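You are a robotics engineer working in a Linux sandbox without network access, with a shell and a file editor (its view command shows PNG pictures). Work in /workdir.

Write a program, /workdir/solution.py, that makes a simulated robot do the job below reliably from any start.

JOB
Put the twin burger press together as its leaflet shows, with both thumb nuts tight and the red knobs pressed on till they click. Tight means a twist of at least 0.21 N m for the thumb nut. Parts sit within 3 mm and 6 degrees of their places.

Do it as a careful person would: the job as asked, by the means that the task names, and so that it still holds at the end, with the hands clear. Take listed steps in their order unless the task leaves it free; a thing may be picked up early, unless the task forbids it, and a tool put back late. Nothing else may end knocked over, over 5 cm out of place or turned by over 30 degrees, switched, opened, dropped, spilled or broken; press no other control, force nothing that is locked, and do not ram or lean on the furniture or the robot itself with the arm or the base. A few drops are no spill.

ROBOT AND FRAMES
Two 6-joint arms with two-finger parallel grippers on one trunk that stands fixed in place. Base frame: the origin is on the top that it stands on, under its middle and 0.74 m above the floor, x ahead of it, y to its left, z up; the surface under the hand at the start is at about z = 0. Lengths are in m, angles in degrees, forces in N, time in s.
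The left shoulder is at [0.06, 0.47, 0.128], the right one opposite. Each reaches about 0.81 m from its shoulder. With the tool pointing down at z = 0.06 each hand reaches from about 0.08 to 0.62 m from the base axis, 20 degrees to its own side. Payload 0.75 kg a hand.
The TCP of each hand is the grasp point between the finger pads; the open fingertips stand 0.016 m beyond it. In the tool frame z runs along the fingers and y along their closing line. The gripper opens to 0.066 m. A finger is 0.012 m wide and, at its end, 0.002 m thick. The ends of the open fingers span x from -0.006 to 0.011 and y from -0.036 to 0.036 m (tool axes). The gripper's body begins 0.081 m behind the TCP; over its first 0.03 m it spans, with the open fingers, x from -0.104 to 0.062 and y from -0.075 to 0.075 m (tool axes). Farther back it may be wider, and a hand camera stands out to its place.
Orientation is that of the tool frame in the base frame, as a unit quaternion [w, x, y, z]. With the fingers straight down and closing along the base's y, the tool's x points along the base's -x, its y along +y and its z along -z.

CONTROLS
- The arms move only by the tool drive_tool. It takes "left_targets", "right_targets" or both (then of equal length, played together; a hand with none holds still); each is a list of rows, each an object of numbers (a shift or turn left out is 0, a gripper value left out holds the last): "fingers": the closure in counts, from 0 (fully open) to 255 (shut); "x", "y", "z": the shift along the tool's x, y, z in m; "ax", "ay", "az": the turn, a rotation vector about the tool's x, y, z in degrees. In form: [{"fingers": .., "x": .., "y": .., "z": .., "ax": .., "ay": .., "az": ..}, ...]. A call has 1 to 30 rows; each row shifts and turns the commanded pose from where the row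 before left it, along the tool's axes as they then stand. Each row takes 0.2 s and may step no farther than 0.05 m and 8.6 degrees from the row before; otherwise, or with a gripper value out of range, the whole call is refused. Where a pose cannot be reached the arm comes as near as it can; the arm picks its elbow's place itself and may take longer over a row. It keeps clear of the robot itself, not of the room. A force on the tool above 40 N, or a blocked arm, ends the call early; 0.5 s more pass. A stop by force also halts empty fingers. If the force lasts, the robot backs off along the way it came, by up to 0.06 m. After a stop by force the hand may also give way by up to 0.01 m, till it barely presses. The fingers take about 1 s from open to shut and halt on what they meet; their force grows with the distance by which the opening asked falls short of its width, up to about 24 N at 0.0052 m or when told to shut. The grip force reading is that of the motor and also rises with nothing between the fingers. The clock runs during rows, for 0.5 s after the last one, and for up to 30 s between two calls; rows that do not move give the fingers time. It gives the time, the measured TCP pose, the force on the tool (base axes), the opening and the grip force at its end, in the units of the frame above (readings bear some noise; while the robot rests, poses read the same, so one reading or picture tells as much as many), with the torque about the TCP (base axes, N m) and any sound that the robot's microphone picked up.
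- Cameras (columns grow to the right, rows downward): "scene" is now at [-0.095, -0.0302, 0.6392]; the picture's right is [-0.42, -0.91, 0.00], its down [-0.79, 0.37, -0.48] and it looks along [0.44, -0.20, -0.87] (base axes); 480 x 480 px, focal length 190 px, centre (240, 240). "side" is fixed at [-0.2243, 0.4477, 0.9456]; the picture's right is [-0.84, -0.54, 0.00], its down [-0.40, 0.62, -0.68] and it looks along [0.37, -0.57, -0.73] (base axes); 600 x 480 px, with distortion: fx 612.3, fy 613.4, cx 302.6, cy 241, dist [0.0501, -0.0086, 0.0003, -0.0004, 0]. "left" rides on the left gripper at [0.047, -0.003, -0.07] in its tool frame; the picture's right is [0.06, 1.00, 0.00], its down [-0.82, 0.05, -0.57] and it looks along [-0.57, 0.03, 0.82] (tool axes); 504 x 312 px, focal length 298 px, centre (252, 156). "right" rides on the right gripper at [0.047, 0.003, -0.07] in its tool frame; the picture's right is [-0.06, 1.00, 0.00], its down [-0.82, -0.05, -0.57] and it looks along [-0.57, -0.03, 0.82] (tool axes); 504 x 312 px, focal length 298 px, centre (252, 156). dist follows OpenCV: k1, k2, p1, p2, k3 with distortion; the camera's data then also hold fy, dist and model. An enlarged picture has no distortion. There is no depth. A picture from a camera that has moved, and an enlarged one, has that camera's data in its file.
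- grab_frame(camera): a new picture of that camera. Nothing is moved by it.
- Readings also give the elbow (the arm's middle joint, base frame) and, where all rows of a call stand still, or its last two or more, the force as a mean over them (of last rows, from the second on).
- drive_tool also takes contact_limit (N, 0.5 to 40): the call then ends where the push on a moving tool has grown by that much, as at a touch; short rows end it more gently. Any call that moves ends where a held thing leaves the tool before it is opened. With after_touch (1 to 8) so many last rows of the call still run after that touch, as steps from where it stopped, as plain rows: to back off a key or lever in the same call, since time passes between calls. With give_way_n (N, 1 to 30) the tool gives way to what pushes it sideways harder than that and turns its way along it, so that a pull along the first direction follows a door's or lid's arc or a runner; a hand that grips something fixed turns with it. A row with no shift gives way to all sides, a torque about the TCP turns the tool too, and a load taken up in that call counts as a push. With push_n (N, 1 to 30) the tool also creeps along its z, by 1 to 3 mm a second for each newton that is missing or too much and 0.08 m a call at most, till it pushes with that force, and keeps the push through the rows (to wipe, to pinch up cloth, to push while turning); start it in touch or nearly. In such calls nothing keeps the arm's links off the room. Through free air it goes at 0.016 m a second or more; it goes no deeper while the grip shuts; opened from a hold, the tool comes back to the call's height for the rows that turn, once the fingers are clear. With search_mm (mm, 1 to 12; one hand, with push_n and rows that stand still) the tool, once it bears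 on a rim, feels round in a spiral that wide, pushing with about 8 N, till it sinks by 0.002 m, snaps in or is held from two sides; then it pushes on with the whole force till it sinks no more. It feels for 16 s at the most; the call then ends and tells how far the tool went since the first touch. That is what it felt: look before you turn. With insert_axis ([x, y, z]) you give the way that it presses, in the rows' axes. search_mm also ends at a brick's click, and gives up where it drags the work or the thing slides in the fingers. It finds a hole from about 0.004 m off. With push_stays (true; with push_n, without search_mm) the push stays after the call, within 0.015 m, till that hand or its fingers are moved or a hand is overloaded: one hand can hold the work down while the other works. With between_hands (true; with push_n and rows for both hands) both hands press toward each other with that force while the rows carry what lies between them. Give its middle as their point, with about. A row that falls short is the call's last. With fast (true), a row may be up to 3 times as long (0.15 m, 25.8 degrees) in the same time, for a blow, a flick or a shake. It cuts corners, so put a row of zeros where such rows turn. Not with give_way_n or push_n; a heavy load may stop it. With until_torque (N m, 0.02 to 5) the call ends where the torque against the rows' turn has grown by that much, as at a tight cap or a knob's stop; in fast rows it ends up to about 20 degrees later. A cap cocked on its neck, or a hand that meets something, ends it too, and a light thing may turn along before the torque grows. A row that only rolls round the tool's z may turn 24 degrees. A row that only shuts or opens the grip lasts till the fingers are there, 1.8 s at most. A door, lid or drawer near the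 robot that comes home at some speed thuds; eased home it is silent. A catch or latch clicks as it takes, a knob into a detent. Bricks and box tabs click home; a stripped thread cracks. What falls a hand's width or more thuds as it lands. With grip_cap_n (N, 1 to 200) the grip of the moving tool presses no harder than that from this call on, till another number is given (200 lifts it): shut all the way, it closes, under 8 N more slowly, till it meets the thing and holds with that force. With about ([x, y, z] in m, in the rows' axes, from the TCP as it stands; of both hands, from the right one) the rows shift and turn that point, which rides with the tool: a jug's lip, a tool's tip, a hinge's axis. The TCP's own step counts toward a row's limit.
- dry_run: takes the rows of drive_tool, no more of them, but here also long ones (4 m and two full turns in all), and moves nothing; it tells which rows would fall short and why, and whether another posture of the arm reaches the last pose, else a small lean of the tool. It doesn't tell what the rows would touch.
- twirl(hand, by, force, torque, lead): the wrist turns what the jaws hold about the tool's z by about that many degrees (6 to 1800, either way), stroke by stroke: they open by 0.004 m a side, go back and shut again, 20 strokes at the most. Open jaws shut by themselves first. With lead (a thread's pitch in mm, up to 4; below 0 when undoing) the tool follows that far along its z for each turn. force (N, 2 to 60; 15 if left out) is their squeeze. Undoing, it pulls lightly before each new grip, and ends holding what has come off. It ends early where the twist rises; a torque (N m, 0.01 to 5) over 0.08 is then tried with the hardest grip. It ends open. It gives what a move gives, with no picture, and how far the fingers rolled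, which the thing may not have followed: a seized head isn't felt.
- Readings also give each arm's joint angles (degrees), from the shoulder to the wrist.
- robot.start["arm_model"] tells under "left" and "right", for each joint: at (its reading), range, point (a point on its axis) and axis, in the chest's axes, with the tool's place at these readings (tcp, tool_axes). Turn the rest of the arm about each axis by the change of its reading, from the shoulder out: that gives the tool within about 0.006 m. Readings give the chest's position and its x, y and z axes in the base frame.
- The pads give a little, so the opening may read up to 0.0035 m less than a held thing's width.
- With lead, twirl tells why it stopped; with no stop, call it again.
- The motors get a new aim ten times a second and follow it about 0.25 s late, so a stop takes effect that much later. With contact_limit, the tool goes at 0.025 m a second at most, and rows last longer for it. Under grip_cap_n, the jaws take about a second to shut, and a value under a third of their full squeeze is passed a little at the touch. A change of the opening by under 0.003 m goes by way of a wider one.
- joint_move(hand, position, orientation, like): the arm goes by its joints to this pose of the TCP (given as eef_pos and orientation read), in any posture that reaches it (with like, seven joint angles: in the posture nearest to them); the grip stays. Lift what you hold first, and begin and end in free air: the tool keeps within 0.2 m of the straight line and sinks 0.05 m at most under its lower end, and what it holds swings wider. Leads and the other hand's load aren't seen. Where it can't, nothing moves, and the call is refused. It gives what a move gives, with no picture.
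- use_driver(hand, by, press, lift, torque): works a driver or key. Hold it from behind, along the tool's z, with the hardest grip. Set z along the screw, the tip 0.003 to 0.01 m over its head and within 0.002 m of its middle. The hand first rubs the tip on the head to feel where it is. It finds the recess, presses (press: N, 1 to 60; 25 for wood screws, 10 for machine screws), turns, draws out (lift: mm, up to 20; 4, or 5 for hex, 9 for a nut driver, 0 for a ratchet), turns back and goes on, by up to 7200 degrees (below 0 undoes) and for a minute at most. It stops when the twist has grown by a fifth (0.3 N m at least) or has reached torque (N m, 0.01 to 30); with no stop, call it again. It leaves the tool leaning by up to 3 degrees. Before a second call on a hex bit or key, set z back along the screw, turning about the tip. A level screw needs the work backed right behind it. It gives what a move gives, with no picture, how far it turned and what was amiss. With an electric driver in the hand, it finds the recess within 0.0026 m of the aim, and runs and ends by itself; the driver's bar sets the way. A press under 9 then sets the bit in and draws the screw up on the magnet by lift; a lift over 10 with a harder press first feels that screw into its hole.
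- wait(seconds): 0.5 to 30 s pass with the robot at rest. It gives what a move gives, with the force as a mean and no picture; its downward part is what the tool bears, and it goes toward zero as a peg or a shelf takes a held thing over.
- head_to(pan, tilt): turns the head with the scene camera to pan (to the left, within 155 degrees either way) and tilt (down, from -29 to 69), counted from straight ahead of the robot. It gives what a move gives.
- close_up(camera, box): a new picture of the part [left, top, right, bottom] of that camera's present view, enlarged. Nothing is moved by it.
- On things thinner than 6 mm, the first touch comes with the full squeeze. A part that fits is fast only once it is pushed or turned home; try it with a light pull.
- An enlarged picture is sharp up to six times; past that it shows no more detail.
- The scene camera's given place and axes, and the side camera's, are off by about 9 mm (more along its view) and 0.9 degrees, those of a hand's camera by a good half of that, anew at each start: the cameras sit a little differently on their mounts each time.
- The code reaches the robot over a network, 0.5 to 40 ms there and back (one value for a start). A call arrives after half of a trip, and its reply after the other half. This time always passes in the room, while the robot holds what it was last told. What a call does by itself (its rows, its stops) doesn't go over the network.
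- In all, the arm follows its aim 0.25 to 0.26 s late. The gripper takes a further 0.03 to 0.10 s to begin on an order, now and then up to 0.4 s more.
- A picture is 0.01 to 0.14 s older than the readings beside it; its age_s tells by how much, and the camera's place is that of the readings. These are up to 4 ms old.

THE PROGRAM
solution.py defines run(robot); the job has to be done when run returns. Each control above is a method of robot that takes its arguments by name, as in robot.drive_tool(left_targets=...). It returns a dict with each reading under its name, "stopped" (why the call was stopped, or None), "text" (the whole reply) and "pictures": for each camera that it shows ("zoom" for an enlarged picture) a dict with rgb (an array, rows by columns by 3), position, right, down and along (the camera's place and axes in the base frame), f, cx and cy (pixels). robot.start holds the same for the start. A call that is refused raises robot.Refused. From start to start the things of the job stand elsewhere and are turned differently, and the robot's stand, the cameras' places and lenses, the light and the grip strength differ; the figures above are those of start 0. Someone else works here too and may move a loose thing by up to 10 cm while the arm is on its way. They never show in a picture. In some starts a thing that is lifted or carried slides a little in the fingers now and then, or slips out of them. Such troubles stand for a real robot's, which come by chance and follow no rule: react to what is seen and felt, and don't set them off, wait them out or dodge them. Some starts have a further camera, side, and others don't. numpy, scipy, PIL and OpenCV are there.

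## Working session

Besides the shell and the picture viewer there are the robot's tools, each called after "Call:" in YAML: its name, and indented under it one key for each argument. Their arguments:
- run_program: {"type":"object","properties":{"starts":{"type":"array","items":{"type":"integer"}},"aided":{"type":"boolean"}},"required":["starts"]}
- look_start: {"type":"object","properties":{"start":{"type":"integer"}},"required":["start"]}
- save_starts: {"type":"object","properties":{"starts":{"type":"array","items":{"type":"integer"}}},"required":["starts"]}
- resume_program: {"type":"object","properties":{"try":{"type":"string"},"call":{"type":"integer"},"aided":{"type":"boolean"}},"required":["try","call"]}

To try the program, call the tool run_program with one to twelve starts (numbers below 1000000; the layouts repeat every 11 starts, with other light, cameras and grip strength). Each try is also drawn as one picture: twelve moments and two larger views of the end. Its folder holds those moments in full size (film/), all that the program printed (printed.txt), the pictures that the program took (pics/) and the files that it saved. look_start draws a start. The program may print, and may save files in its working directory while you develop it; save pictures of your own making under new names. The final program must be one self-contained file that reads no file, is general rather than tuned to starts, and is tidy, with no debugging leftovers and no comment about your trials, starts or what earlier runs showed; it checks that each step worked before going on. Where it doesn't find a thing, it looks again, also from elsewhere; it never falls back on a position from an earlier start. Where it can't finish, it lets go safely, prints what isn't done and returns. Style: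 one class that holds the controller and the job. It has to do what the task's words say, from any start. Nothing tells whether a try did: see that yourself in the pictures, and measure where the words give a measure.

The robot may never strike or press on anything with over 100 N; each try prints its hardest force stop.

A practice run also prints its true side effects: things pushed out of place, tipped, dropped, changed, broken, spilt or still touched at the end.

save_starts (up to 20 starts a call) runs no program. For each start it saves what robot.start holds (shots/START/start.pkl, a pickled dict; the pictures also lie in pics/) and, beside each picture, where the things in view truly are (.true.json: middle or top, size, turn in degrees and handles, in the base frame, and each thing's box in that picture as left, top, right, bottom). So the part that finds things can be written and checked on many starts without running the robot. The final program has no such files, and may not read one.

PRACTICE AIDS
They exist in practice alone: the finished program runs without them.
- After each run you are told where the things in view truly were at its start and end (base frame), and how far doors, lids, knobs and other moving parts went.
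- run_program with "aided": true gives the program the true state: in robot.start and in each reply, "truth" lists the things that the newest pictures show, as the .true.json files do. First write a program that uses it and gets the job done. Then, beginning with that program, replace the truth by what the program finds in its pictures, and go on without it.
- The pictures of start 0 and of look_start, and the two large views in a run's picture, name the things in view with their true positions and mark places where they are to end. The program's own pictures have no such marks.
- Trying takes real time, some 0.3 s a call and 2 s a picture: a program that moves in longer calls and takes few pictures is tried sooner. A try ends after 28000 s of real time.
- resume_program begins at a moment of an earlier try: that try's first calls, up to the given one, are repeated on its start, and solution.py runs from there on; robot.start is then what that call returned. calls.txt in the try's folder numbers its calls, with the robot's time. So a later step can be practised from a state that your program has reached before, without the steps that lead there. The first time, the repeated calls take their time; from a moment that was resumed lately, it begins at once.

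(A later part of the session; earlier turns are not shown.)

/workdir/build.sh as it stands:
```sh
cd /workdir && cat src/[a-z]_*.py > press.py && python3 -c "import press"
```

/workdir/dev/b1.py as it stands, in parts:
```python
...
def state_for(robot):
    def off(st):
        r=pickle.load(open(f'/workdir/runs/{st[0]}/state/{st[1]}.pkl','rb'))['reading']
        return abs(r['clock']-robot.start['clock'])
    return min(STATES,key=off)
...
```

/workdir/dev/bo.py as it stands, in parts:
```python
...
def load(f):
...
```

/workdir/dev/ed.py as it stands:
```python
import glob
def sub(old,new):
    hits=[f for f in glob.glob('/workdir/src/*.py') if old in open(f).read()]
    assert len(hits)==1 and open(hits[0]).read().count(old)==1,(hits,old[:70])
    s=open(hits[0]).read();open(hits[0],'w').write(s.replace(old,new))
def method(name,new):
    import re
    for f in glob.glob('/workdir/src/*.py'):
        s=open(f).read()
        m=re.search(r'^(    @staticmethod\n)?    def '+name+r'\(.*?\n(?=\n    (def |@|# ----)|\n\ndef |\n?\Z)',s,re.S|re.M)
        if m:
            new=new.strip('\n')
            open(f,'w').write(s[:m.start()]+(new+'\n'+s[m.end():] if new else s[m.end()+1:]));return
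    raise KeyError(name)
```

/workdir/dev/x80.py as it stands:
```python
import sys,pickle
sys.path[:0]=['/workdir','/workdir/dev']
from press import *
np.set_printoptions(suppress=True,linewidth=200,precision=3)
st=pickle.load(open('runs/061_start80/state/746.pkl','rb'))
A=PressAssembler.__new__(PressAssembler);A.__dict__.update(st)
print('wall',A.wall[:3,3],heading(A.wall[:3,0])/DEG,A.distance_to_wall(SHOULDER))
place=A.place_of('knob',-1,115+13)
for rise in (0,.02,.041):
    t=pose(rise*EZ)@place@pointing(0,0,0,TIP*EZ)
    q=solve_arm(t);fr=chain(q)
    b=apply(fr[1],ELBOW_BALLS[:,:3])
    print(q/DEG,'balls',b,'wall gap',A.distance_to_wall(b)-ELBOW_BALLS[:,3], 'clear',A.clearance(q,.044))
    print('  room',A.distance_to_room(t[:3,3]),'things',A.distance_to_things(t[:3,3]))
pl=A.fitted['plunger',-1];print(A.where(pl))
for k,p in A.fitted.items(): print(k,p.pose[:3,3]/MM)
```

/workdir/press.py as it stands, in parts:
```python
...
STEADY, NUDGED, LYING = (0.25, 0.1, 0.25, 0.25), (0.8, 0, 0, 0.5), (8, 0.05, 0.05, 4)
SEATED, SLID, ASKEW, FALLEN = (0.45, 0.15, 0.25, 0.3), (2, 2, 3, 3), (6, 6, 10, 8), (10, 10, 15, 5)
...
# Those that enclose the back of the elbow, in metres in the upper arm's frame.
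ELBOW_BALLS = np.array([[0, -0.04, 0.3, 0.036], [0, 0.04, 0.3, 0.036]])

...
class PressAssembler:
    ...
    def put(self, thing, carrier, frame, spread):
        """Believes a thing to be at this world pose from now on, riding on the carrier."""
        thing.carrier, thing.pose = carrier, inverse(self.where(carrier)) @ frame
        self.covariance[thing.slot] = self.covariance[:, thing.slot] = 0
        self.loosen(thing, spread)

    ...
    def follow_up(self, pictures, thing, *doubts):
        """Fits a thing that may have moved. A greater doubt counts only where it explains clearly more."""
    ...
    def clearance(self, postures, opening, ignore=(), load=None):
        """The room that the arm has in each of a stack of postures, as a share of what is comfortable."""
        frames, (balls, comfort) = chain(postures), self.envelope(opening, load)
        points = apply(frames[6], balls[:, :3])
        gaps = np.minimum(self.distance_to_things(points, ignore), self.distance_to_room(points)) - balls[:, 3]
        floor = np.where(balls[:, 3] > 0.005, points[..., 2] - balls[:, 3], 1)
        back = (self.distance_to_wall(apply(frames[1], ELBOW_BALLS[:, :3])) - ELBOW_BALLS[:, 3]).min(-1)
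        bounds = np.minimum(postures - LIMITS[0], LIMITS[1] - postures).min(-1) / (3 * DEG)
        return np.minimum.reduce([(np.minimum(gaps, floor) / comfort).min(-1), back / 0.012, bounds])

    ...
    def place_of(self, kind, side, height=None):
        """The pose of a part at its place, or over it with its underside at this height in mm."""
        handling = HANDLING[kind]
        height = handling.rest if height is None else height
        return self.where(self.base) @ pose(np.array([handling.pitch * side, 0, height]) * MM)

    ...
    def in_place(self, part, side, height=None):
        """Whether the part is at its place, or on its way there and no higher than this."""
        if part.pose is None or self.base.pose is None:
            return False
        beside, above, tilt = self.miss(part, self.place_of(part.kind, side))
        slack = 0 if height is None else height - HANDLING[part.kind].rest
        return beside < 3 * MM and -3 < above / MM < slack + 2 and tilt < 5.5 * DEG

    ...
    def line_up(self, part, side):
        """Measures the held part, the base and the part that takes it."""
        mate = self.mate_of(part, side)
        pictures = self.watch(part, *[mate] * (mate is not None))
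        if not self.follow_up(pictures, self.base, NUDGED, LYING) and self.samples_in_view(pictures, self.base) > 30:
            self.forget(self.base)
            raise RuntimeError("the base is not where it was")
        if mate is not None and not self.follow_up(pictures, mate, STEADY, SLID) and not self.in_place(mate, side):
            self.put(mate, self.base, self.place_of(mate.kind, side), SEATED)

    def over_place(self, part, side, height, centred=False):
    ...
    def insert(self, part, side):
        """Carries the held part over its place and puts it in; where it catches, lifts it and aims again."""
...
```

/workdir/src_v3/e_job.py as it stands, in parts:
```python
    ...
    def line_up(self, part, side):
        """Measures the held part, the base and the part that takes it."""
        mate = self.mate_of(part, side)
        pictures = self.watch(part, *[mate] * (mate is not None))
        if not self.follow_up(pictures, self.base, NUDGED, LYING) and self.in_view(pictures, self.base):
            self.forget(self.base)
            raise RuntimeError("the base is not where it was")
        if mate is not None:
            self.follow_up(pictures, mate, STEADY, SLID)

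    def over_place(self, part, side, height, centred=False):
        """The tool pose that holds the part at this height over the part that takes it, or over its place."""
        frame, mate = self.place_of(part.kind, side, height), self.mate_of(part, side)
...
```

View /tmp/m.jpg

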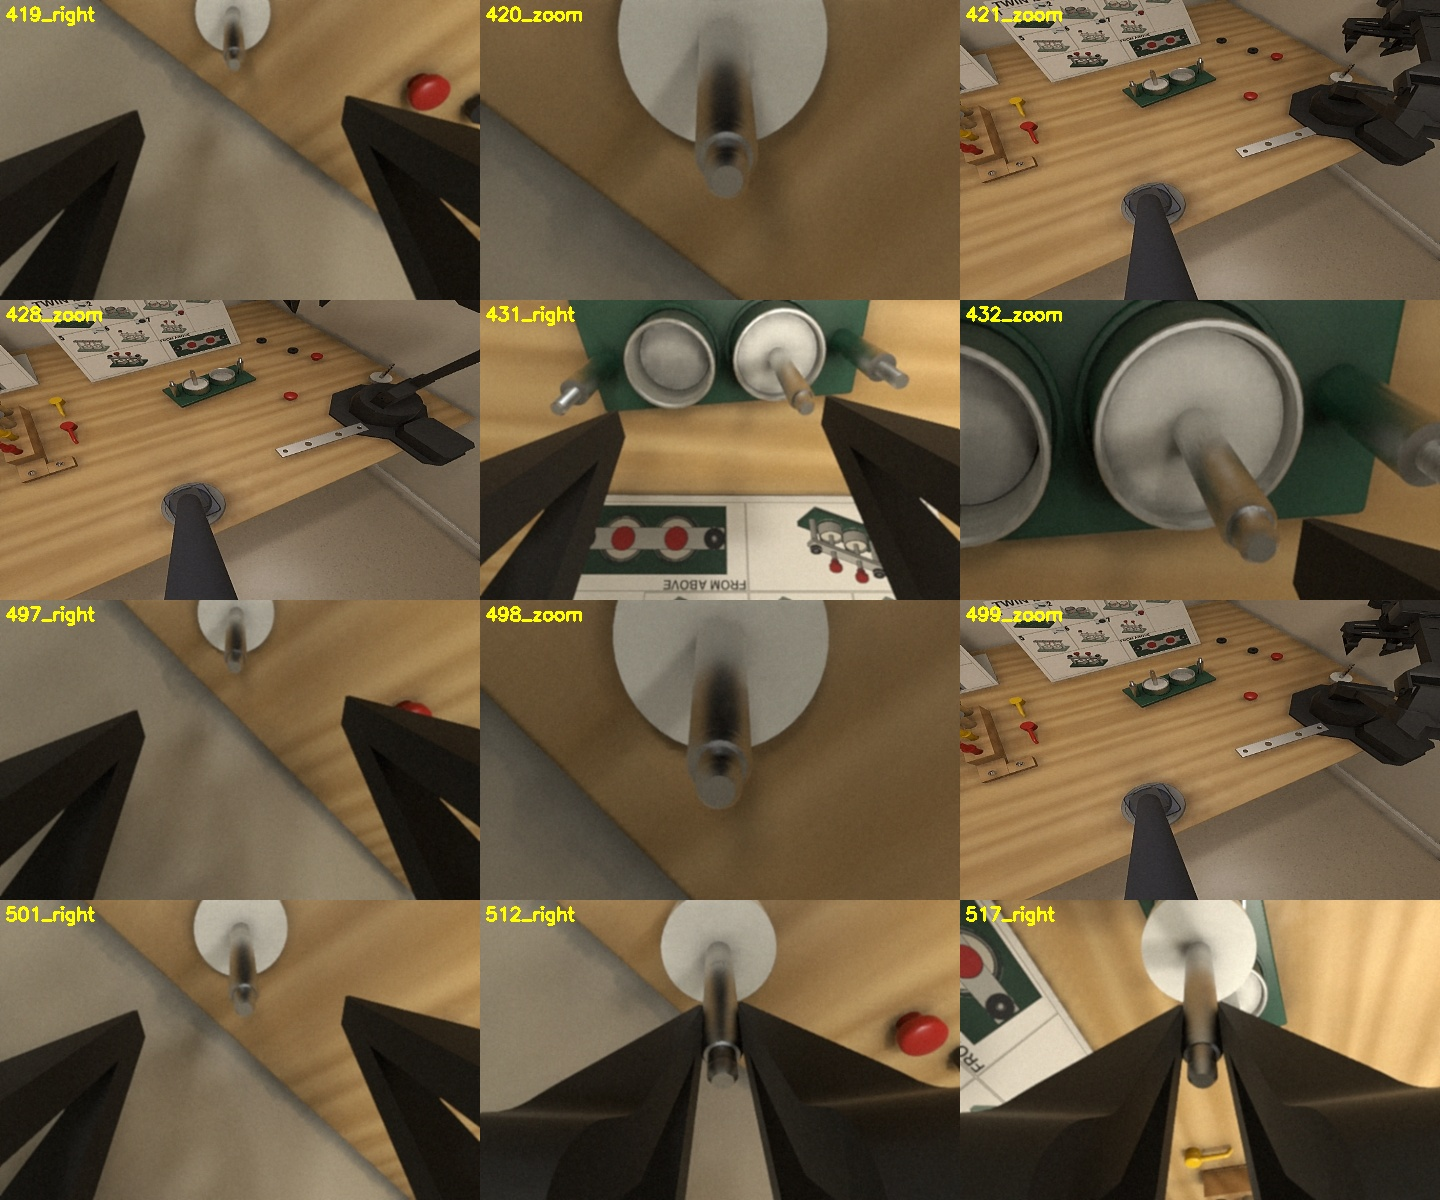

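```bash
cd /workdir && for r in 061_start79 059_start68 048_start13 037_start2 031_start57 027_start46; do echo == $r; grep -v DRY runs/$r/log.txt | grep -A9 "choose q \[ *-[345][0-9]\.[0-9]* *-[34]" | head -12 | cut -c1-200; done; python3 - <<'E'
import pickle,sys
sys.path[:0]=['/workdir']
from press import *
np.set_printoptions(suppress=True,linewidth=200,precision=1)
raw=pickle.load(open('runs/061_start79/raw.pkl','rb'))
for n,c,k,r in raw:
    if 350<=n<=380:
        if c=='drive_tool': print(n,len(k['right_targets']),r['right_joint angles'],r['right_contact_force'],r['right_ft_torque'],[l for l in r['text'].split('\n') if not l.startswith(('left_','right_','chest','head pan','clock','right joints allow','left joints allow'))])
        elif c=='dry_run': print(n,r['text'][29:200])
E
```

```text
== 061_start79
 362  422.2    choose q [-47.6 -39.4 156.    1.4  57.6 -12.2] lean 6 room 0.03
 364  429.8    move 30 to [ 151.9 -567.6  163.9] err [ 4.   0.2 -5. ] lag 3.0 F [0.3 1.6 2.6]
 366  429.8    fit#94 plunger ok 0.86 at [ 156.3 -571.4   -0. ] d [-2.6  1.3  0. ] tilt [-0. -0.] 
 368  432.4    move 6 to [ 153.1 -569.1  119.1] err [ 1.4 -1.7  1.4] lag 3.0 F [-0.8 -0.   2. ]
 370  432.4    fit#95 plunger ok 0.85 0.84 at [ 156.  -571.4   -0. ] d [-0.2 -0.  -0. ] tilt [-0. -0.] 
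 371  434.0    grip 30 -> 30.0
 372  435.7    move 4 to [ 153.3 -569.4  114.1] err [ 0.1  0.9 -0.8] lag 3.0 F [-0.3 -0.1  2.2]
 373  437.8    move 6 to [ 154.2 -570.1  103.5] err [ 1.7  0.2 -0.1] lag 3.0 F [-0.9  0.2  2.1]
 374  439.9    move 6 to [ 155.1 -570.7   93.4] err [1.7 2.  0.3] lag 3.0 F [-0.6  0.2  1.9]
 375  442.1    move 6 to [ 155.9 -571.3   83.7] err [ 3.1  1.7 -0.1] lag 3.0 F [-0.1  0.4  1.8]
== 059_start68
 306  355.5    choose q [-48.3 -39.7 156.1   1.4  57.7 -12.2] lean 6 room 0.07
 308  363.4    move 30 to [ 150.1 -568.1  163.9] err [6.6 0.8 0.4] lag 1.3 F [0.  1.1 1.8]
 310  363.4    fit#87 plunger ok 0.91 at [ 155.7 -570.6    0. ] d [-1.2  2.6 -0. ] tilt [0. 0.] 
 312  366.2    move 7 to [ 152.6 -568.2  119.1] err [ 0.1 -0.2 -0.5] lag 1.3 F [-0.7 -0.   1.5]
 314  366.2    fit#88 plunger ok 0.86 at [ 155.7 -570.5   -0. ] d [-0.1  0.1 -0. ] tilt [0. 0.] 
 315  367.7    grip 30 -> 30.1
 316  369.3    move 3 to [ 153.  -568.4  114.1] err [0.6 0.5 0.4] lag 1.0 F [-0.7  0.   1.9]
 317  370.4    move 1 to [ 152.8 -568.   114.5] err [-0.9  0.8 -0.8] lag 1.3 F [0.1 0.3 0.6]
 318  371.5    move 1 to [ 152.5 -567.9  113.7] err [-0.2 -0.6 -0.3] lag 1.4 F [0.3 0.7 1.2]
 319  373.6    move 6 to [ 153.9 -569.1  103.5] err [0.8 0.3 1.1] lag 1.3 F [-0.6 -0.1  1.9]
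== 048_start13
 492  536.6    choose q [-47.8 -42.4 153.5   1.3  63.  -12.1] lean 6 room 0.11
 494  545.2    move 31 to [ 151.6 -567.3  164.1] err [0.5 0.5 3. ] lag 0.4 F [-0.1  0.8  1.7]
 496  545.2    fit#106 plunger ok 0.90 at [ 157.2 -570.1   -0. ] d [ 0.2  1.3 -0. ] tilt [-0.  0.] 
 498  548.3    move 8 to [ 155.6 -568.9  119.3] err [0.1 0.  0.2] lag 0.8 F [-0.5  0.3  1.8]
 500  548.3    fit#107 plunger ok 0.82 0.82 at [ 157.2 -570.    -0. ] d [0.  0.1 0. ] tilt [-0.  0.] 
 501  549.9    grip 30 -> 30.0
 502  551.4    move 3 to [ 156.  -569.1  114.3] err [-0.  -0.6 -0.1] lag 0.7 F [0.3 0.8 2.2]
 503  553.3    move 5 to [ 156.8 -569.7  105.2] err [ 0.3 -0.3 -0.5] lag 0.8 F [-0.5  0.3  2.3]
 504  555.2    move 5 to [ 157.6 -570.3   95.7] err [-0.1 -0.9 -0.2] lag 0.9 F [-0.1  0.5  1.8]
 505  557.2    move 5 to [ 158.3 -570.8   86.6] err [-0.3  1.   0.6] lag 0.6 F [-0.7 -0.1  2.2]
== 037_start2
 374  349.1    choose q [ -48.4  -33.7  149.2    2.8   69.9 -154.7] lean 6 room -0.03
 376  362.7    move 57 to [ 158.8 -573.1  164.1] err [2.4 2.2 1.9] lag 0.7 F [0.5 0.1 1.9]
 378  362.7    fit#87 plunger ok 0.96 at [ 160.2 -567.2   -0. ] d [ 3.2 -0.6 -0. ] tilt [-0.  0.] 
 380  365.5    move 7 to [ 160.7 -569.1  119.3] err [ 1.  -1.2 -0.1] lag 0.7 F [-0.1 -0.5  1.9]
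 382  365.5    fit#88 plunger ok 0.91 at [ 160.1 -566.9   -0. ] d [-0.   0.3 -0. ] tilt [-0.  0.] 
 383  366.9    grip 30 -> 29.6
 384  368.6    move 4 to [ 160.5 -568.3  114.4] err [-0.   0.1  2.2] lag 0.6 F [ 1.1 -1.8  1.4]
 385  369.9    move 2 to [ 160.5 -568.3  114.4] err [-0.8 -0.1 -3. ] lag 0.9 F [0.2 0.4 1.9]
 386  371.0    move 1 to [ 160.5 -568.8  111.3] err [-0.4  0.4 -0.8] lag 1.0 F [-0.7  0.3  0.8]
 387  373.0    move 5 to [ 160.2 -567.   101.6] err [ 1.1 -0.7  4.3] lag 0.6 F [ 1.2 -1.7  1.4]
--
 530  566.5     choose q [-38.1 -41.9 122.5   0.   99.4 -88.4] lean 0 room 1.04
== 031_start57
 381  370.8    choose q [-45.5 -42.2 153.4   1.3  62.8 -12.1] lean 6 room 0.04
 383  379.0    move 30 to [ 156.  -564.1  164.1] err [ 4.1 -0.8  2.1] lag 1.9 F [0.2 0.8 1.8]
 385  379.0    fit#99 plunger ok 0.93 at [ 161.6 -567.3   -0. ] d [ 0.   0.5 -0. ] tilt [-0.  0.] 
 387  381.9    move 7 to [ 159.9 -566.2  119.3] err [0.8 0.6 1.5] lag 1.1 F [-0.8 -0.   1.7]
 389  381.9    fit#100 plunger ok 0.87 at [ 161.4 -567.2   -0. ] d [-0.2  0.1  0. ] tilt [-0.  0.] 
 390  383.3    grip 30 -> 29.6
 391  384.9    move 3 to [ 160.2 -566.4  114.3] err [ 0.4  0.7 -1. ] lag 0.8 F [-0.3  0.7  2. ]
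 392  386.8    move 5 to [ 161.  -567.   104.4] err [0.1 0.6 0.6] lag 0.9 F [-0.2 -0.2  1.9]
 393  388.7    move 5 to [ 161.7 -567.4   96.1] err [-0.7 -0.4  0.1] lag 1.5 F [0.2 0.8 2. ]
 394  390.6    move 5 to [ 162.5 -568.    87.3] err [-0.   1.2 -0. ] lag 0.8 F [-0.1  0.1  2.3]
== 027_start46
 355  393.6    choose q [ -48.3  -32.7  148.6    1.9   69.8 -163.2] lean 6 room -0.03
 358  409.3    move 62 to [ 160.  -576.9  166.2] err [ 4.7  1.7 -3.3] lag 2.4 F [-1.6  1.6 -1.5]
 360  409.3    fit#91 plunger ok 0.95 at [ 157.3 -569.4    0. ] d [0.3 0.6 0. ] tilt [-0.  0.] 
 362  412.3    move 7 to [ 158.4 -571.9  121.4] err [ 2.3 -1.8  2. ] lag 2.0 F [-0.1 -0.3  1.7]
 364  412.3    fit#92 plunger ok 0.96 at [ 157.2 -569.3    0. ] d [-0.   0.1  0. ] tilt [-0. -0.] 
 365  413.9    grip 30 -> 29.7
 366  415.6    move 4 to [ 158.1 -571.4  116.5] err [ 0.9 -0.1  0.8] lag 1.7 F [ 2.  -1.3  1.2]
 367  417.0    move 2 to [ 158.1 -571.4  116.5] err [-0.6  1.4 -1. ] lag 2.1 F [ 0.6 -0.1  1.2]
 368  418.1    move 1 to [ 158.2 -571.6  115.3] err [ 0.  -0.4 -0.5] lag 2.2 F [0.6 0.1 1.6]
 369  420.1    move 5 to [ 157.7 -570.3  105.3] err [-0.1  0.4 -0.3] lag 1.7 F [-0.3 -0.1  1.5]
350 2 [49.2, 10.6, 0.0, 88.6, -3.6, 80.5, 113.0] [-0.1, -1.2, -1.4] [0.08, -0.06, -0.03] []
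351 row 10 (row 10: the arm would meet the robot's body; short by 0.007 m and 0.0 degrees; another posture of the arm reaches the last pose)
352 row 7, 9, 10, 11 (row 7: the arm would meet the robot's body; short by 0.008 m and 0.0 degrees; no clear posture reaches the last pose from here; it does with the tool tur
353 row 7, 9, 10 (row 7: the arm would meet the robot's body; short by 0.004 m and 0.0 degrees; another posture of the arm reaches the last pose)
354 row 7, 9, 10, 11 (row 7: the arm would meet the robot's body; short by 0.01 m and 0.0 degrees; no clear posture reaches the last pose from here; it does with the tool turn
355 row 7, 8, 9, 10, 11 (row 7: the arm would meet the robot's body; short by 0.018 m and 0.0 degrees; no clear posture reaches the last pose from here; it does with the tool 
356 row 7, 8, 9, 10, 11 (row 7: the arm would meet the robot's body; short by 0.011 m and 0.0 degrees; no clear posture reaches the last pose from here; it does with the tool 
357 row 7, 8, 9, 10, 11 (row 7: the arm would meet the robot's body; short by 0.012 m and 0.0 degrees; no clear posture reaches the last pose from here; it does with the tool 
358 row 7, 8, 9, 10, 11 (row 7: the arm would meet the robot's body; short by 0.012 m and 0.0 degrees; no clear posture reaches the last pose from here; it does with the tool 
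359 row 7, 9, 10 (row 7: the arm would meet the robot's body; short by 0.004 m and 0.0 degrees; another posture of the arm reaches the last pose)
360 row 7, 8, 9, 10, 11 (row 7: the arm would meet the robot's body; short by 0.024 m and 0.0 degrees; no clear posture reaches the last pose from here; it does with the tool 
361 row 7, 8, 9, 10, 11 (row 7: the arm would meet the robot's body; short by 0.015 m and 0.0 degrees; no clear posture reaches the last pose from here; it does with the tool 
362 
363 30 [-51.6, -46.9, 0.0, 140.7, 2.0, 81.3, -19.0] [0.5, 1.2, 3.2] [-0.19, 0.0, 0.09] []
364 2 [-51.7, -46.9, 0.0, 140.8, 2.0, 81.3, -19.1] [0.4, 1.0, 1.8] [-0.24, -0.02, 0.08] []
368 8 [-48.1, -47.0, 0.0, 148.1, -1.1, 71.7, -15.9] [-0.4, 0.1, 2.9] [0.09, 0.04, -0.02] []
371 2 [-47.6, -46.9, 0.0, 148.1, -1.3, 71.7, -15.3] [0.4, 0.6, 1.1] [-0.02, 0.01, -0.04] []
372 6 [-47.6, -46.5, 0.0, 149.2, -1.2, 70.9, -15.4] [-0.9, 0.8, 1.9] [0.09, 0.09, 0.0] []
373 8 [-47.7, -45.5, 0.0, 150.8, -0.8, 67.8, -15.5] [-0.2, 0.2, 1.2] [0.09, 0.03, 0.01] []
374 8 [-46.8, -44.5, 0.0, 152.3, -1.0, 65.5, -14.8] [-1.2, 0.2, 2.2] [0.06, 0.03, -0.01] []
375 8 [-46.8, -42.9, 0.0, 153.7, -0.6, 62.6, -15.4] [0.2, 0.5, 2.0] [0.07, 0.04, -0.03] []
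376 8 [-46.1, -42.3, 0.0, 155.4, -0.8, 60.0, -14.9] [-1.3, 0.0, 2.7] [0.04, 0.02, 0.01] []
377 8 [-46.6, -39.8, 0.0, 156.4, -0.6, 56.9, -14.6] [-0.6, -0.9, 2.6] [0.04, 0.05, 0.02] []
378 2 [-46.6, -39.8, 0.0, 156.5, -0.6, 56.8, -14.6] [0.9, -0.2, 7.5] [0.1, 0.12, -0.01] []
379 8 [-39.9, -37.5, 0.0, 154.4, -0.3, 56.1, -9.6] [-2.4, 0.8, -1.1] [0.03, 0.07, -0.01] []
380 7 [-41.5, -42.6, 0.0, 150.5, 0.5, 64.6, -11.8] [0.7, 0.1, -3.5] [-0.05, -0.07, -0.01] []
```

```bash
cd /workdir && python3 - <<'E'
import sys
sys.path.insert(0,'dev')
from ed import *
sub('ELBOW_BALLS = np.array([[0, -0.04, 0.3, 0.036], [0, 0.04, 0.3, 0.036]])','ELBOW_BALLS = np.array([[0, -0.04, 0.3, 0.024], [0, 0.04, 0.3, 0.024]])')
sub('back / 0.012, bounds','back / 0.024, bounds')
sub('''        """Measures the held part, the base and the part that takes it."""''','''        """Measures the held part, the base and the part that takes it; under the bridge a plunger has little play."""''')
sub('''        if mate is not None and not self.follow_up(pictures, mate, STEADY, SLID) and not self.in_place(mate, side):
            self.put(mate, self.base, self.place_of(mate.kind, side), SEATED)
''','''        if mate is not None:
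            seen = self.follow_up(pictures, mate, STEADY, *[SLID] * (mate.kind == "ring"))
            if not seen and not self.in_place(mate, side):
                self.put(mate, self.base, self.place_of(mate.kind, side), SEATED)
''')
E
sh build.sh; awk 'length>120 {print FILENAME": "FNR}' press.py; sed -i "s/^    print('  room'.*//" dev/x80.py; python3 dev/x80.py | head -12; cat dev/b1.py; ls dev
```

```text
wall [-0.    -0.598 -0.   ] 0.9878582674669 0.12689482754401887
[ 47.01  -16.881 124.009  -0.042  72.857 -49.717] balls [[ 0.03  -0.561  0.415]
 [-0.029 -0.506  0.415]] wall gap [0.012 0.068] clear 0.5178853726381808
[ 47.01  -17.928 120.979  -0.041  76.933 -49.72 ] balls [[ 0.026 -0.565  0.413]
 [-0.032 -0.51   0.413]] wall gap [0.009 0.064] clear 0.3610957992399308
[ 47.01  -18.714 117.579  -0.041  81.119 -49.723] balls [[ 0.024 -0.568  0.412]
 [-0.035 -0.513  0.412]] wall gap [0.006 0.061] clear 0.24387698463481833
[[-0.117 -0.993  0.001  0.235]
 [ 0.993 -0.117 -0.001 -0.283]
 [ 0.001  0.001  1.     0.027]
 [ 0.     0.     0.     1.   ]]
('ring', 1) [35.878 -0.158 17.016]
"""Practice only: lets the bridge fall during its carry, again and again."""
import sys; sys.path[:0]=['/workdir','/workdir/dev']
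import wrap as W, numpy as np, stress, pickle, glob, os
from press import *
def count():
    n=int(open('/workdir/dev/n.txt').read());open('/workdir/dev/n.txt','w').write(str(n+1));return n
def truth(A):
    base=A.where(A.base)
    t=[t for t in A.robot.grab_frame(camera='scene')['truth'] if t['name']=='press bridge']
    return ' '.join(f"{(apply(inverse(base),x['centre'])/MM).round().astype(int)} yaw {wrap(x['yaw']*DEG-heading(base[:3,0]),np.pi)/DEG:.0f} tilt {x['tilt']} z {x['foot_top_z']}" for x in t)
class Drop(stress.Stress):
    drops=0;armed=False
    def follow(s,postures):
        if s.armed and len(postures)>9: s.left=int(s.rng.uniform(.4,.95)*len(postures));s.armed=False
        super().follow(postures)
    def insert(s,part,side):
        s.armed=s.drops>0;s.drops-=1;s.left=None
        try: super().insert(part,side)
        finally: s.armed=False;s.left=None
    def search(s):
        super().search();print('  truth',truth(s),'| found',s.parts[0].pose is not None)
    def unexplained(s,pictures,part):
        s.wide=(getattr(s,'wide',[])+[pictures[0]])[-3:];return super().unexplained(pictures,part)
    def bridge_poses(s,spot,evidence):
        st={k:v for k,v in s.__dict__.items() if k not in('robot','f','raw','setbacks','first_survey','reading','rng')}
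        t=[t for t in s.robot.grab_frame(camera='scene')['truth'] if t['name']=='press bridge']
        st['wide']=[SimpleNamespace(**{k:v for k,v in vars(p).items() if k not in('slopes','grain')}) for p in s.wide[-len(evidence):]]
        st['reading']={k:v for k,v in s.reading.items() if k!='pictures'}
        if len(glob.glob('ex_*.pkl'))<8: pickle.dump((st,spot,t),open(f'ex_{s.n}.pkl','wb'))
        return super().bridge_poses(spot,evidence)
    def recover(s,*a):
        s.count=getattr(s,'count',0)+1
        if s.count-(4-max(s.drops,0))>2: raise KeyError('enough')
        super().recover(*a)
    def examine(s,*a):
        s.looks=getattr(s,'looks',0)+1
        if s.looks>14: raise KeyError('enough')
        super().examine(*a)
def job(A):
    seed=count();A.rng=np.random.default_rng(seed);A.step='bridge';A.drops=4;print('seed',seed)
    assert A.parts[0].kind=='bridge'
    try: W.Dev.do_step(A,'bridge',0);print('fitted')
    except RuntimeError as e: print('Giving up',e)
    A.withdraw()
STATES=[('048_start15',391),('048_start16',382),('038_start7',408),('048_start14',443),('037_start3',396)]
def state_for(robot):
    def off(st):
        r=pickle.load(open(f'/workdir/runs/{st[0]}/state/{st[1]}.pkl','rb'))['reading']
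        return abs(r['clock']-robot.start['clock'])
    return min(STATES,key=off)
def run(robot): W.run(robot,job,state_for(robot),cls=Drop)
L
S
__pycache__
b1.py
b2.py
b3.py
bo.py
bundle.py
c1.py
c2.py
c3.py
c4.py
c5.py
c6.py
cal0.py
cal1.py
cal2.py
cal3.py
cal4.py
collect1.py
d1.py
d2.py
d3.py
d4.py
drops.py
drops2.py
ed.py
elb.py
elb2.py
fake.py
fit0.py
g1.py
g2.py
g3.py
k1.py
k2.py
k3.py
k4.py
k5.py
k6.py
k7.py
lab.py
m1.py
m2.py
n.txt
off.py
ov.py
p1.py
press_v2.py
press_v3.py
r1.py
replay.py
s1.py
show.py
stress.py
t.py
t1.py
t2.py
w1.py
w2.py
wrap.py
x1.py
x2.py
x3.py
x4.py
x80.py
```

```bash
cd /workdir && cat > dev/b4.py <<'E'
"""Practice only: has the bridge drawn clear once, then lets it fall during its carry."""
import sys; sys.path[:0]=['/workdir','/workdir/dev']
import wrap as W, b1
class Once(b1.Drop):
    forced=1
    def lies_awkwardly(s,b):
        r=super().lies_awkwardly(b);print('  awkward',r);s.forced-=1
        return r or s.forced==0
def run(robot): W.run(robot,b1.job,b1.state_for(robot),cls=Once)
E
echo 1 > dev/n.txt; printf "import sys\nsys.path.insert(0,'/workdir/dev')\nfrom b4 import run\n" > solution.py
```

```text
(no output)
```

Call:
resume_program:
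  try: "048_start15"
  call: 392
  aided: true

```text
start 15: the program ran to its end; ended at 953 s after 333 calls; force stops 0; side effects: bp bridge was dropped, not set down; picture: runs/062_start15/film.png
truly, at the start (base frame, m): press base middle [0.192, -0.173, 0.051], turned -17.0 degrees; press bridge middle [0.398, -0.017, 0.005], turned -87.0 degrees; mould ring middle [0.356, -0.303, 0.016], turned 26.0 degrees; mould disc middle [0.32, 0.099, 0.005], turned 172.0 degrees; press plunger middle [0.212, -0.021, 0.047], turned -147.0 degrees; mould ring middle [0.328, 0.001, 0.016], turned -100.0 degrees; mould disc middle [0.22, 0.095, 0.005], turned 48.0 degrees; press plunger middle [0.107, -0.301, 0.047], turned -123.0 degrees; thumb nut middle [0.005, -0.355, 0.008], turned -100.0 degrees; push knob middle [0.495, -0.429, 0.013], turned -101.0 degrees; thumb nut middle [0.323, -0.485, 0.008], turned -39.0 degrees; push knob middle [0.198, -0.426, 0.013], turned -134.0 degrees; pump stand middle [0.333, 0.41, 0.02], turned -90.0 degrees; pump barrel middle [0.419, 0.265, 0.067], turned 90.0 degrees; pump barrel middle [0.371, 0.265, 0.067], turned 90.0 degrees; pump plunger middle [0.323, 0.265, 0.061], turned 90.0 degrees
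truly, at the end (base frame, m): press base middle [0.192, -0.173, 0.051], turned -17.0 degrees; press bridge middle [0.191, -0.174, 0.085], turned 164.0 degrees; mould ring middle [0.226, -0.185, 0.033], turned 120.0 degrees; mould disc middle [0.227, -0.184, 0.022], turned -170.0 degrees; press plunger middle [0.226, -0.184, 0.074], turned -70.0 degrees; mould ring middle [0.157, -0.164, 0.033], turned -137.0 degrees; mould disc middle [0.158, -0.164, 0.022], turned -61.0 degrees; press plunger middle [0.157, -0.163, 0.074], turned -29.0 degrees; thumb nut middle [0.005, -0.355, 0.008], turned -100.0 degrees; push knob middle [0.495, -0.429, 0.013], turned -101.0 degrees; thumb nut middle [0.323, -0.485, 0.008], turned -39.0 degrees; push knob middle [0.198, -0.426, 0.013], turned -134.0 degrees; pump stand middle [0.333, 0.41, 0.02], turned -90.0 degrees; pump barrel middle [0.419, 0.265, 0.067], turned 90.0 degrees; pump barrel middle [0.371, 0.265, 0.067], turned 90.0 degrees; pump plunger middle [0.323, 0.265, 0.061], turned 90.0 degrees
seed 1
  awkward False
  truth [-113 -213    5] yaw -70 tilt 0 z [0.0, 0.01] | found True
  awkward False
Setback with a bridge: the arm stopped: INJECTED drop.
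  truth [-22 -99   5] yaw 9 tilt 0 z [0.0, 0.01] | found True
  awkward False
Setback with a bridge: the arm stopped: INJECTED drop.
  truth [  16 -150    5] yaw 25 tilt 0 z [0.0, 0.01] | found True
  awkward False
Setback with a bridge: the arm stopped: INJECTED drop.
  truth [   7 -102    5] yaw 15 tilt 0 z [0.0, 0.01] | found True
  awkward False
Setback with a bridge: the arm stopped: INJECTED drop.
  truth [  -3 -109    5] yaw -6 tilt 180 z [0.0, 0.01] | found True
  awkward False
fitted
```

```bash
cd /workdir && grep -A22 ">> draw_clear" runs/062_start15/log.txt | cut -c1-220; printf "import sys\nsys.path.insert(0,'/workdir/dev')\nfrom b1 import run\n" > solution.py; echo 11 > dev/n.txt
```

```text
 397  477.4   >> draw_clear bridge
 398  479.3    grip 0 -> 0.0
 399  479.3    choose q [53.4 50.7 48.1  0.  81.2 -6.6] lean 0 room 1.27
 400  483.6    move 16 to [397.3 -15.1  56. ] err [ 1.2 -4.2 -4. ] lag 1.7 F [-2.5 -3.1  0.1]
 401  485.5    move 5 to [397.3 -15.1  44. ] err [ 0.2  0.7 -1.1] lag 1.0 F [-0.7 -0.8  0.9]
 402  487.4    move 5 to [397.3 -15.1  34.9] err [-0.1  0.  -3.2] lag 1.4 F [3.6 4.7 0.3]
 403  489.2    move 4 to [397.3 -15.1  26. ] err [0.2 0.8 3.4] lag 1.1 F [-0.1 -0.1  0.9]
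 404  490.7    move 3 to [397.3 -15.1  26. ] err [-0.6  1.2  0.2] lag 1.0 F [-4.2 -4.7  2.6]
 404  490.7    FORGET bridge
 405  494.8    CALL drive_tool {'push_n': 5}  tool [348.6   1.2  26.2] open 0.0
 405  494.8    >> back_off 0.03998825040677996
 406  496.7     move 5 to [348.6   1.2  56. ] err [-7.   0.8 -7.4] lag 1.0 F [-0.1 -0.1 -2.1]
 407  498.3     move 3 to [348.6   1.2  56. ] err [-0.4 -0.1  0.4] lag 1.1 F [-0.   0.2 -1.7]
 408  500.0    grip 66 -> 65.6
 408  500.0    >> search
 409  506.0     move 25 to [ 340. -440.  270.] err [-3.9 -3.7  3.9] lag 1.3 F [2.9 0.4 1.3]
 416  506.0     fit#112 bridge ok 1.00 at [352.9  -2.3   0. ] d [-0.1  0.8  0. ] tilt [-0. -0.] 
 416  506.0     blots bridge [344  69  12] [358 -74  12] [350  11  12] [352 -16  12]
 416  506.0     >> examine bridge
 417  506.0      choose q [57.9 15.4 64.9  0.  99.7  0. ] lean 0 room 6.45
 418  512.7      move 18 to [ 289.7 -103.2  252. ] err [-5.4  5.3  1.4] lag 0.9 F [-2.  -3.2 -2.3]
 421  512.7      choose q [ 47.1  29.2  43.2   0.  107.7 -60.9] lean 0 room 4.78
 422  516.9      move 14 to [ 389.5 -115.5  252. ] err [ 0.3 -0.4 -2.2] lag 1.4 F [-4.2 -3.5 -3.2]
```

Call:
resume_program:
  try: "048_start15"
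  call: 392
  aided: true

```text
start 15: the program ran to its end; ended at 1004 s after 353 calls; force stops 0; side effects: none; picture: runs/063_start15/film.png
truly, at the start (base frame, m): press base middle [0.192, -0.173, 0.051], turned -17.0 degrees; press bridge middle [0.398, -0.017, 0.005], turned -87.0 degrees; mould ring middle [0.356, -0.303, 0.016], turned 26.0 degrees; mould disc middle [0.32, 0.099, 0.005], turned 172.0 degrees; press plunger middle [0.212, -0.021, 0.047], turned -147.0 degrees; mould ring middle [0.328, 0.001, 0.016], turned -100.0 degrees; mould disc middle [0.22, 0.095, 0.005], turned 48.0 degrees; press plunger middle [0.107, -0.301, 0.047], turned -123.0 degrees; thumb nut middle [0.005, -0.355, 0.008], turned -100.0 degrees; push knob middle [0.495, -0.429, 0.013], turned -101.0 degrees; thumb nut middle [0.323, -0.485, 0.008], turned -39.0 degrees; push knob middle [0.198, -0.426, 0.013], turned -134.0 degrees; pump stand middle [0.333, 0.41, 0.02], turned -90.0 degrees; pump barrel middle [0.419, 0.265, 0.067], turned 90.0 degrees; pump barrel middle [0.371, 0.265, 0.067], turned 90.0 degrees; pump plunger middle [0.323, 0.265, 0.061], turned 90.0 degrees
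truly, at the end (base frame, m): press base middle [0.192, -0.173, 0.051], turned -17.0 degrees; press bridge middle [0.192, -0.174, 0.085], turned -17.0 degrees; mould ring middle [0.226, -0.184, 0.033], turned 120.0 degrees; press plunger middle [0.226, -0.184, 0.074], turned -72.0 degrees; mould ring middle [0.157, -0.164, 0.033], turned -136.0 degrees; press plunger middle [0.157, -0.164, 0.074], turned -27.0 degrees; thumb nut middle [0.005, -0.355, 0.008], turned -100.0 degrees; push knob middle [0.495, -0.429, 0.013], turned -101.0 degrees; thumb nut middle [0.323, -0.485, 0.008], turned -39.0 degrees; push knob middle [0.198, -0.426, 0.013], turned -134.0 degrees; pump stand middle [0.333, 0.41, 0.02], turned -90.0 degrees; pump barrel middle [0.419, 0.265, 0.067], turned 90.0 degrees; pump barrel middle [0.371, 0.265, 0.067], turned 90.0 degrees; pump plunger middle [0.323, 0.265, 0.061], turned 90.0 degrees; drip pan middle [0.216, 0.41, 0.008], turned -92.0 degrees; sauce pump leaflet middle [0.649, 0.41, 0.133], turned -90.0 degrees
seed 11
Setback with a bridge: the arm stopped: INJECTED drop.
  truth [ -92 -155    5] yaw 66 tilt 0 z [0.0, 0.01] | found True
Setback with a bridge: the arm stopped: INJECTED drop.
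  truth [-23 -86  14] yaw -19 tilt 90 z [0.0, 0.028] | found True
  truth [-26 -97   5] yaw -16 tilt 0 z [0.0, 0.01] | found True
Setback with a bridge: the arm stopped: INJECTED drop.
  truth [  49 -112   15] yaw 55 tilt 174 z [0.0, 0.03] | found True
Setback with a bridge: the arm stopped: INJECTED drop.
  truth [  21 -105   14] yaw 17 tilt 90 z [0.0, 0.028] | found True
  truth [  22 -113    5] yaw 16 tilt 180 z [0.0, 0.01] | found True
fitted
```

```bash
cd /workdir && cp press.py solution.py && cp press.py keep_v6.py
```

```text
(no output)
```

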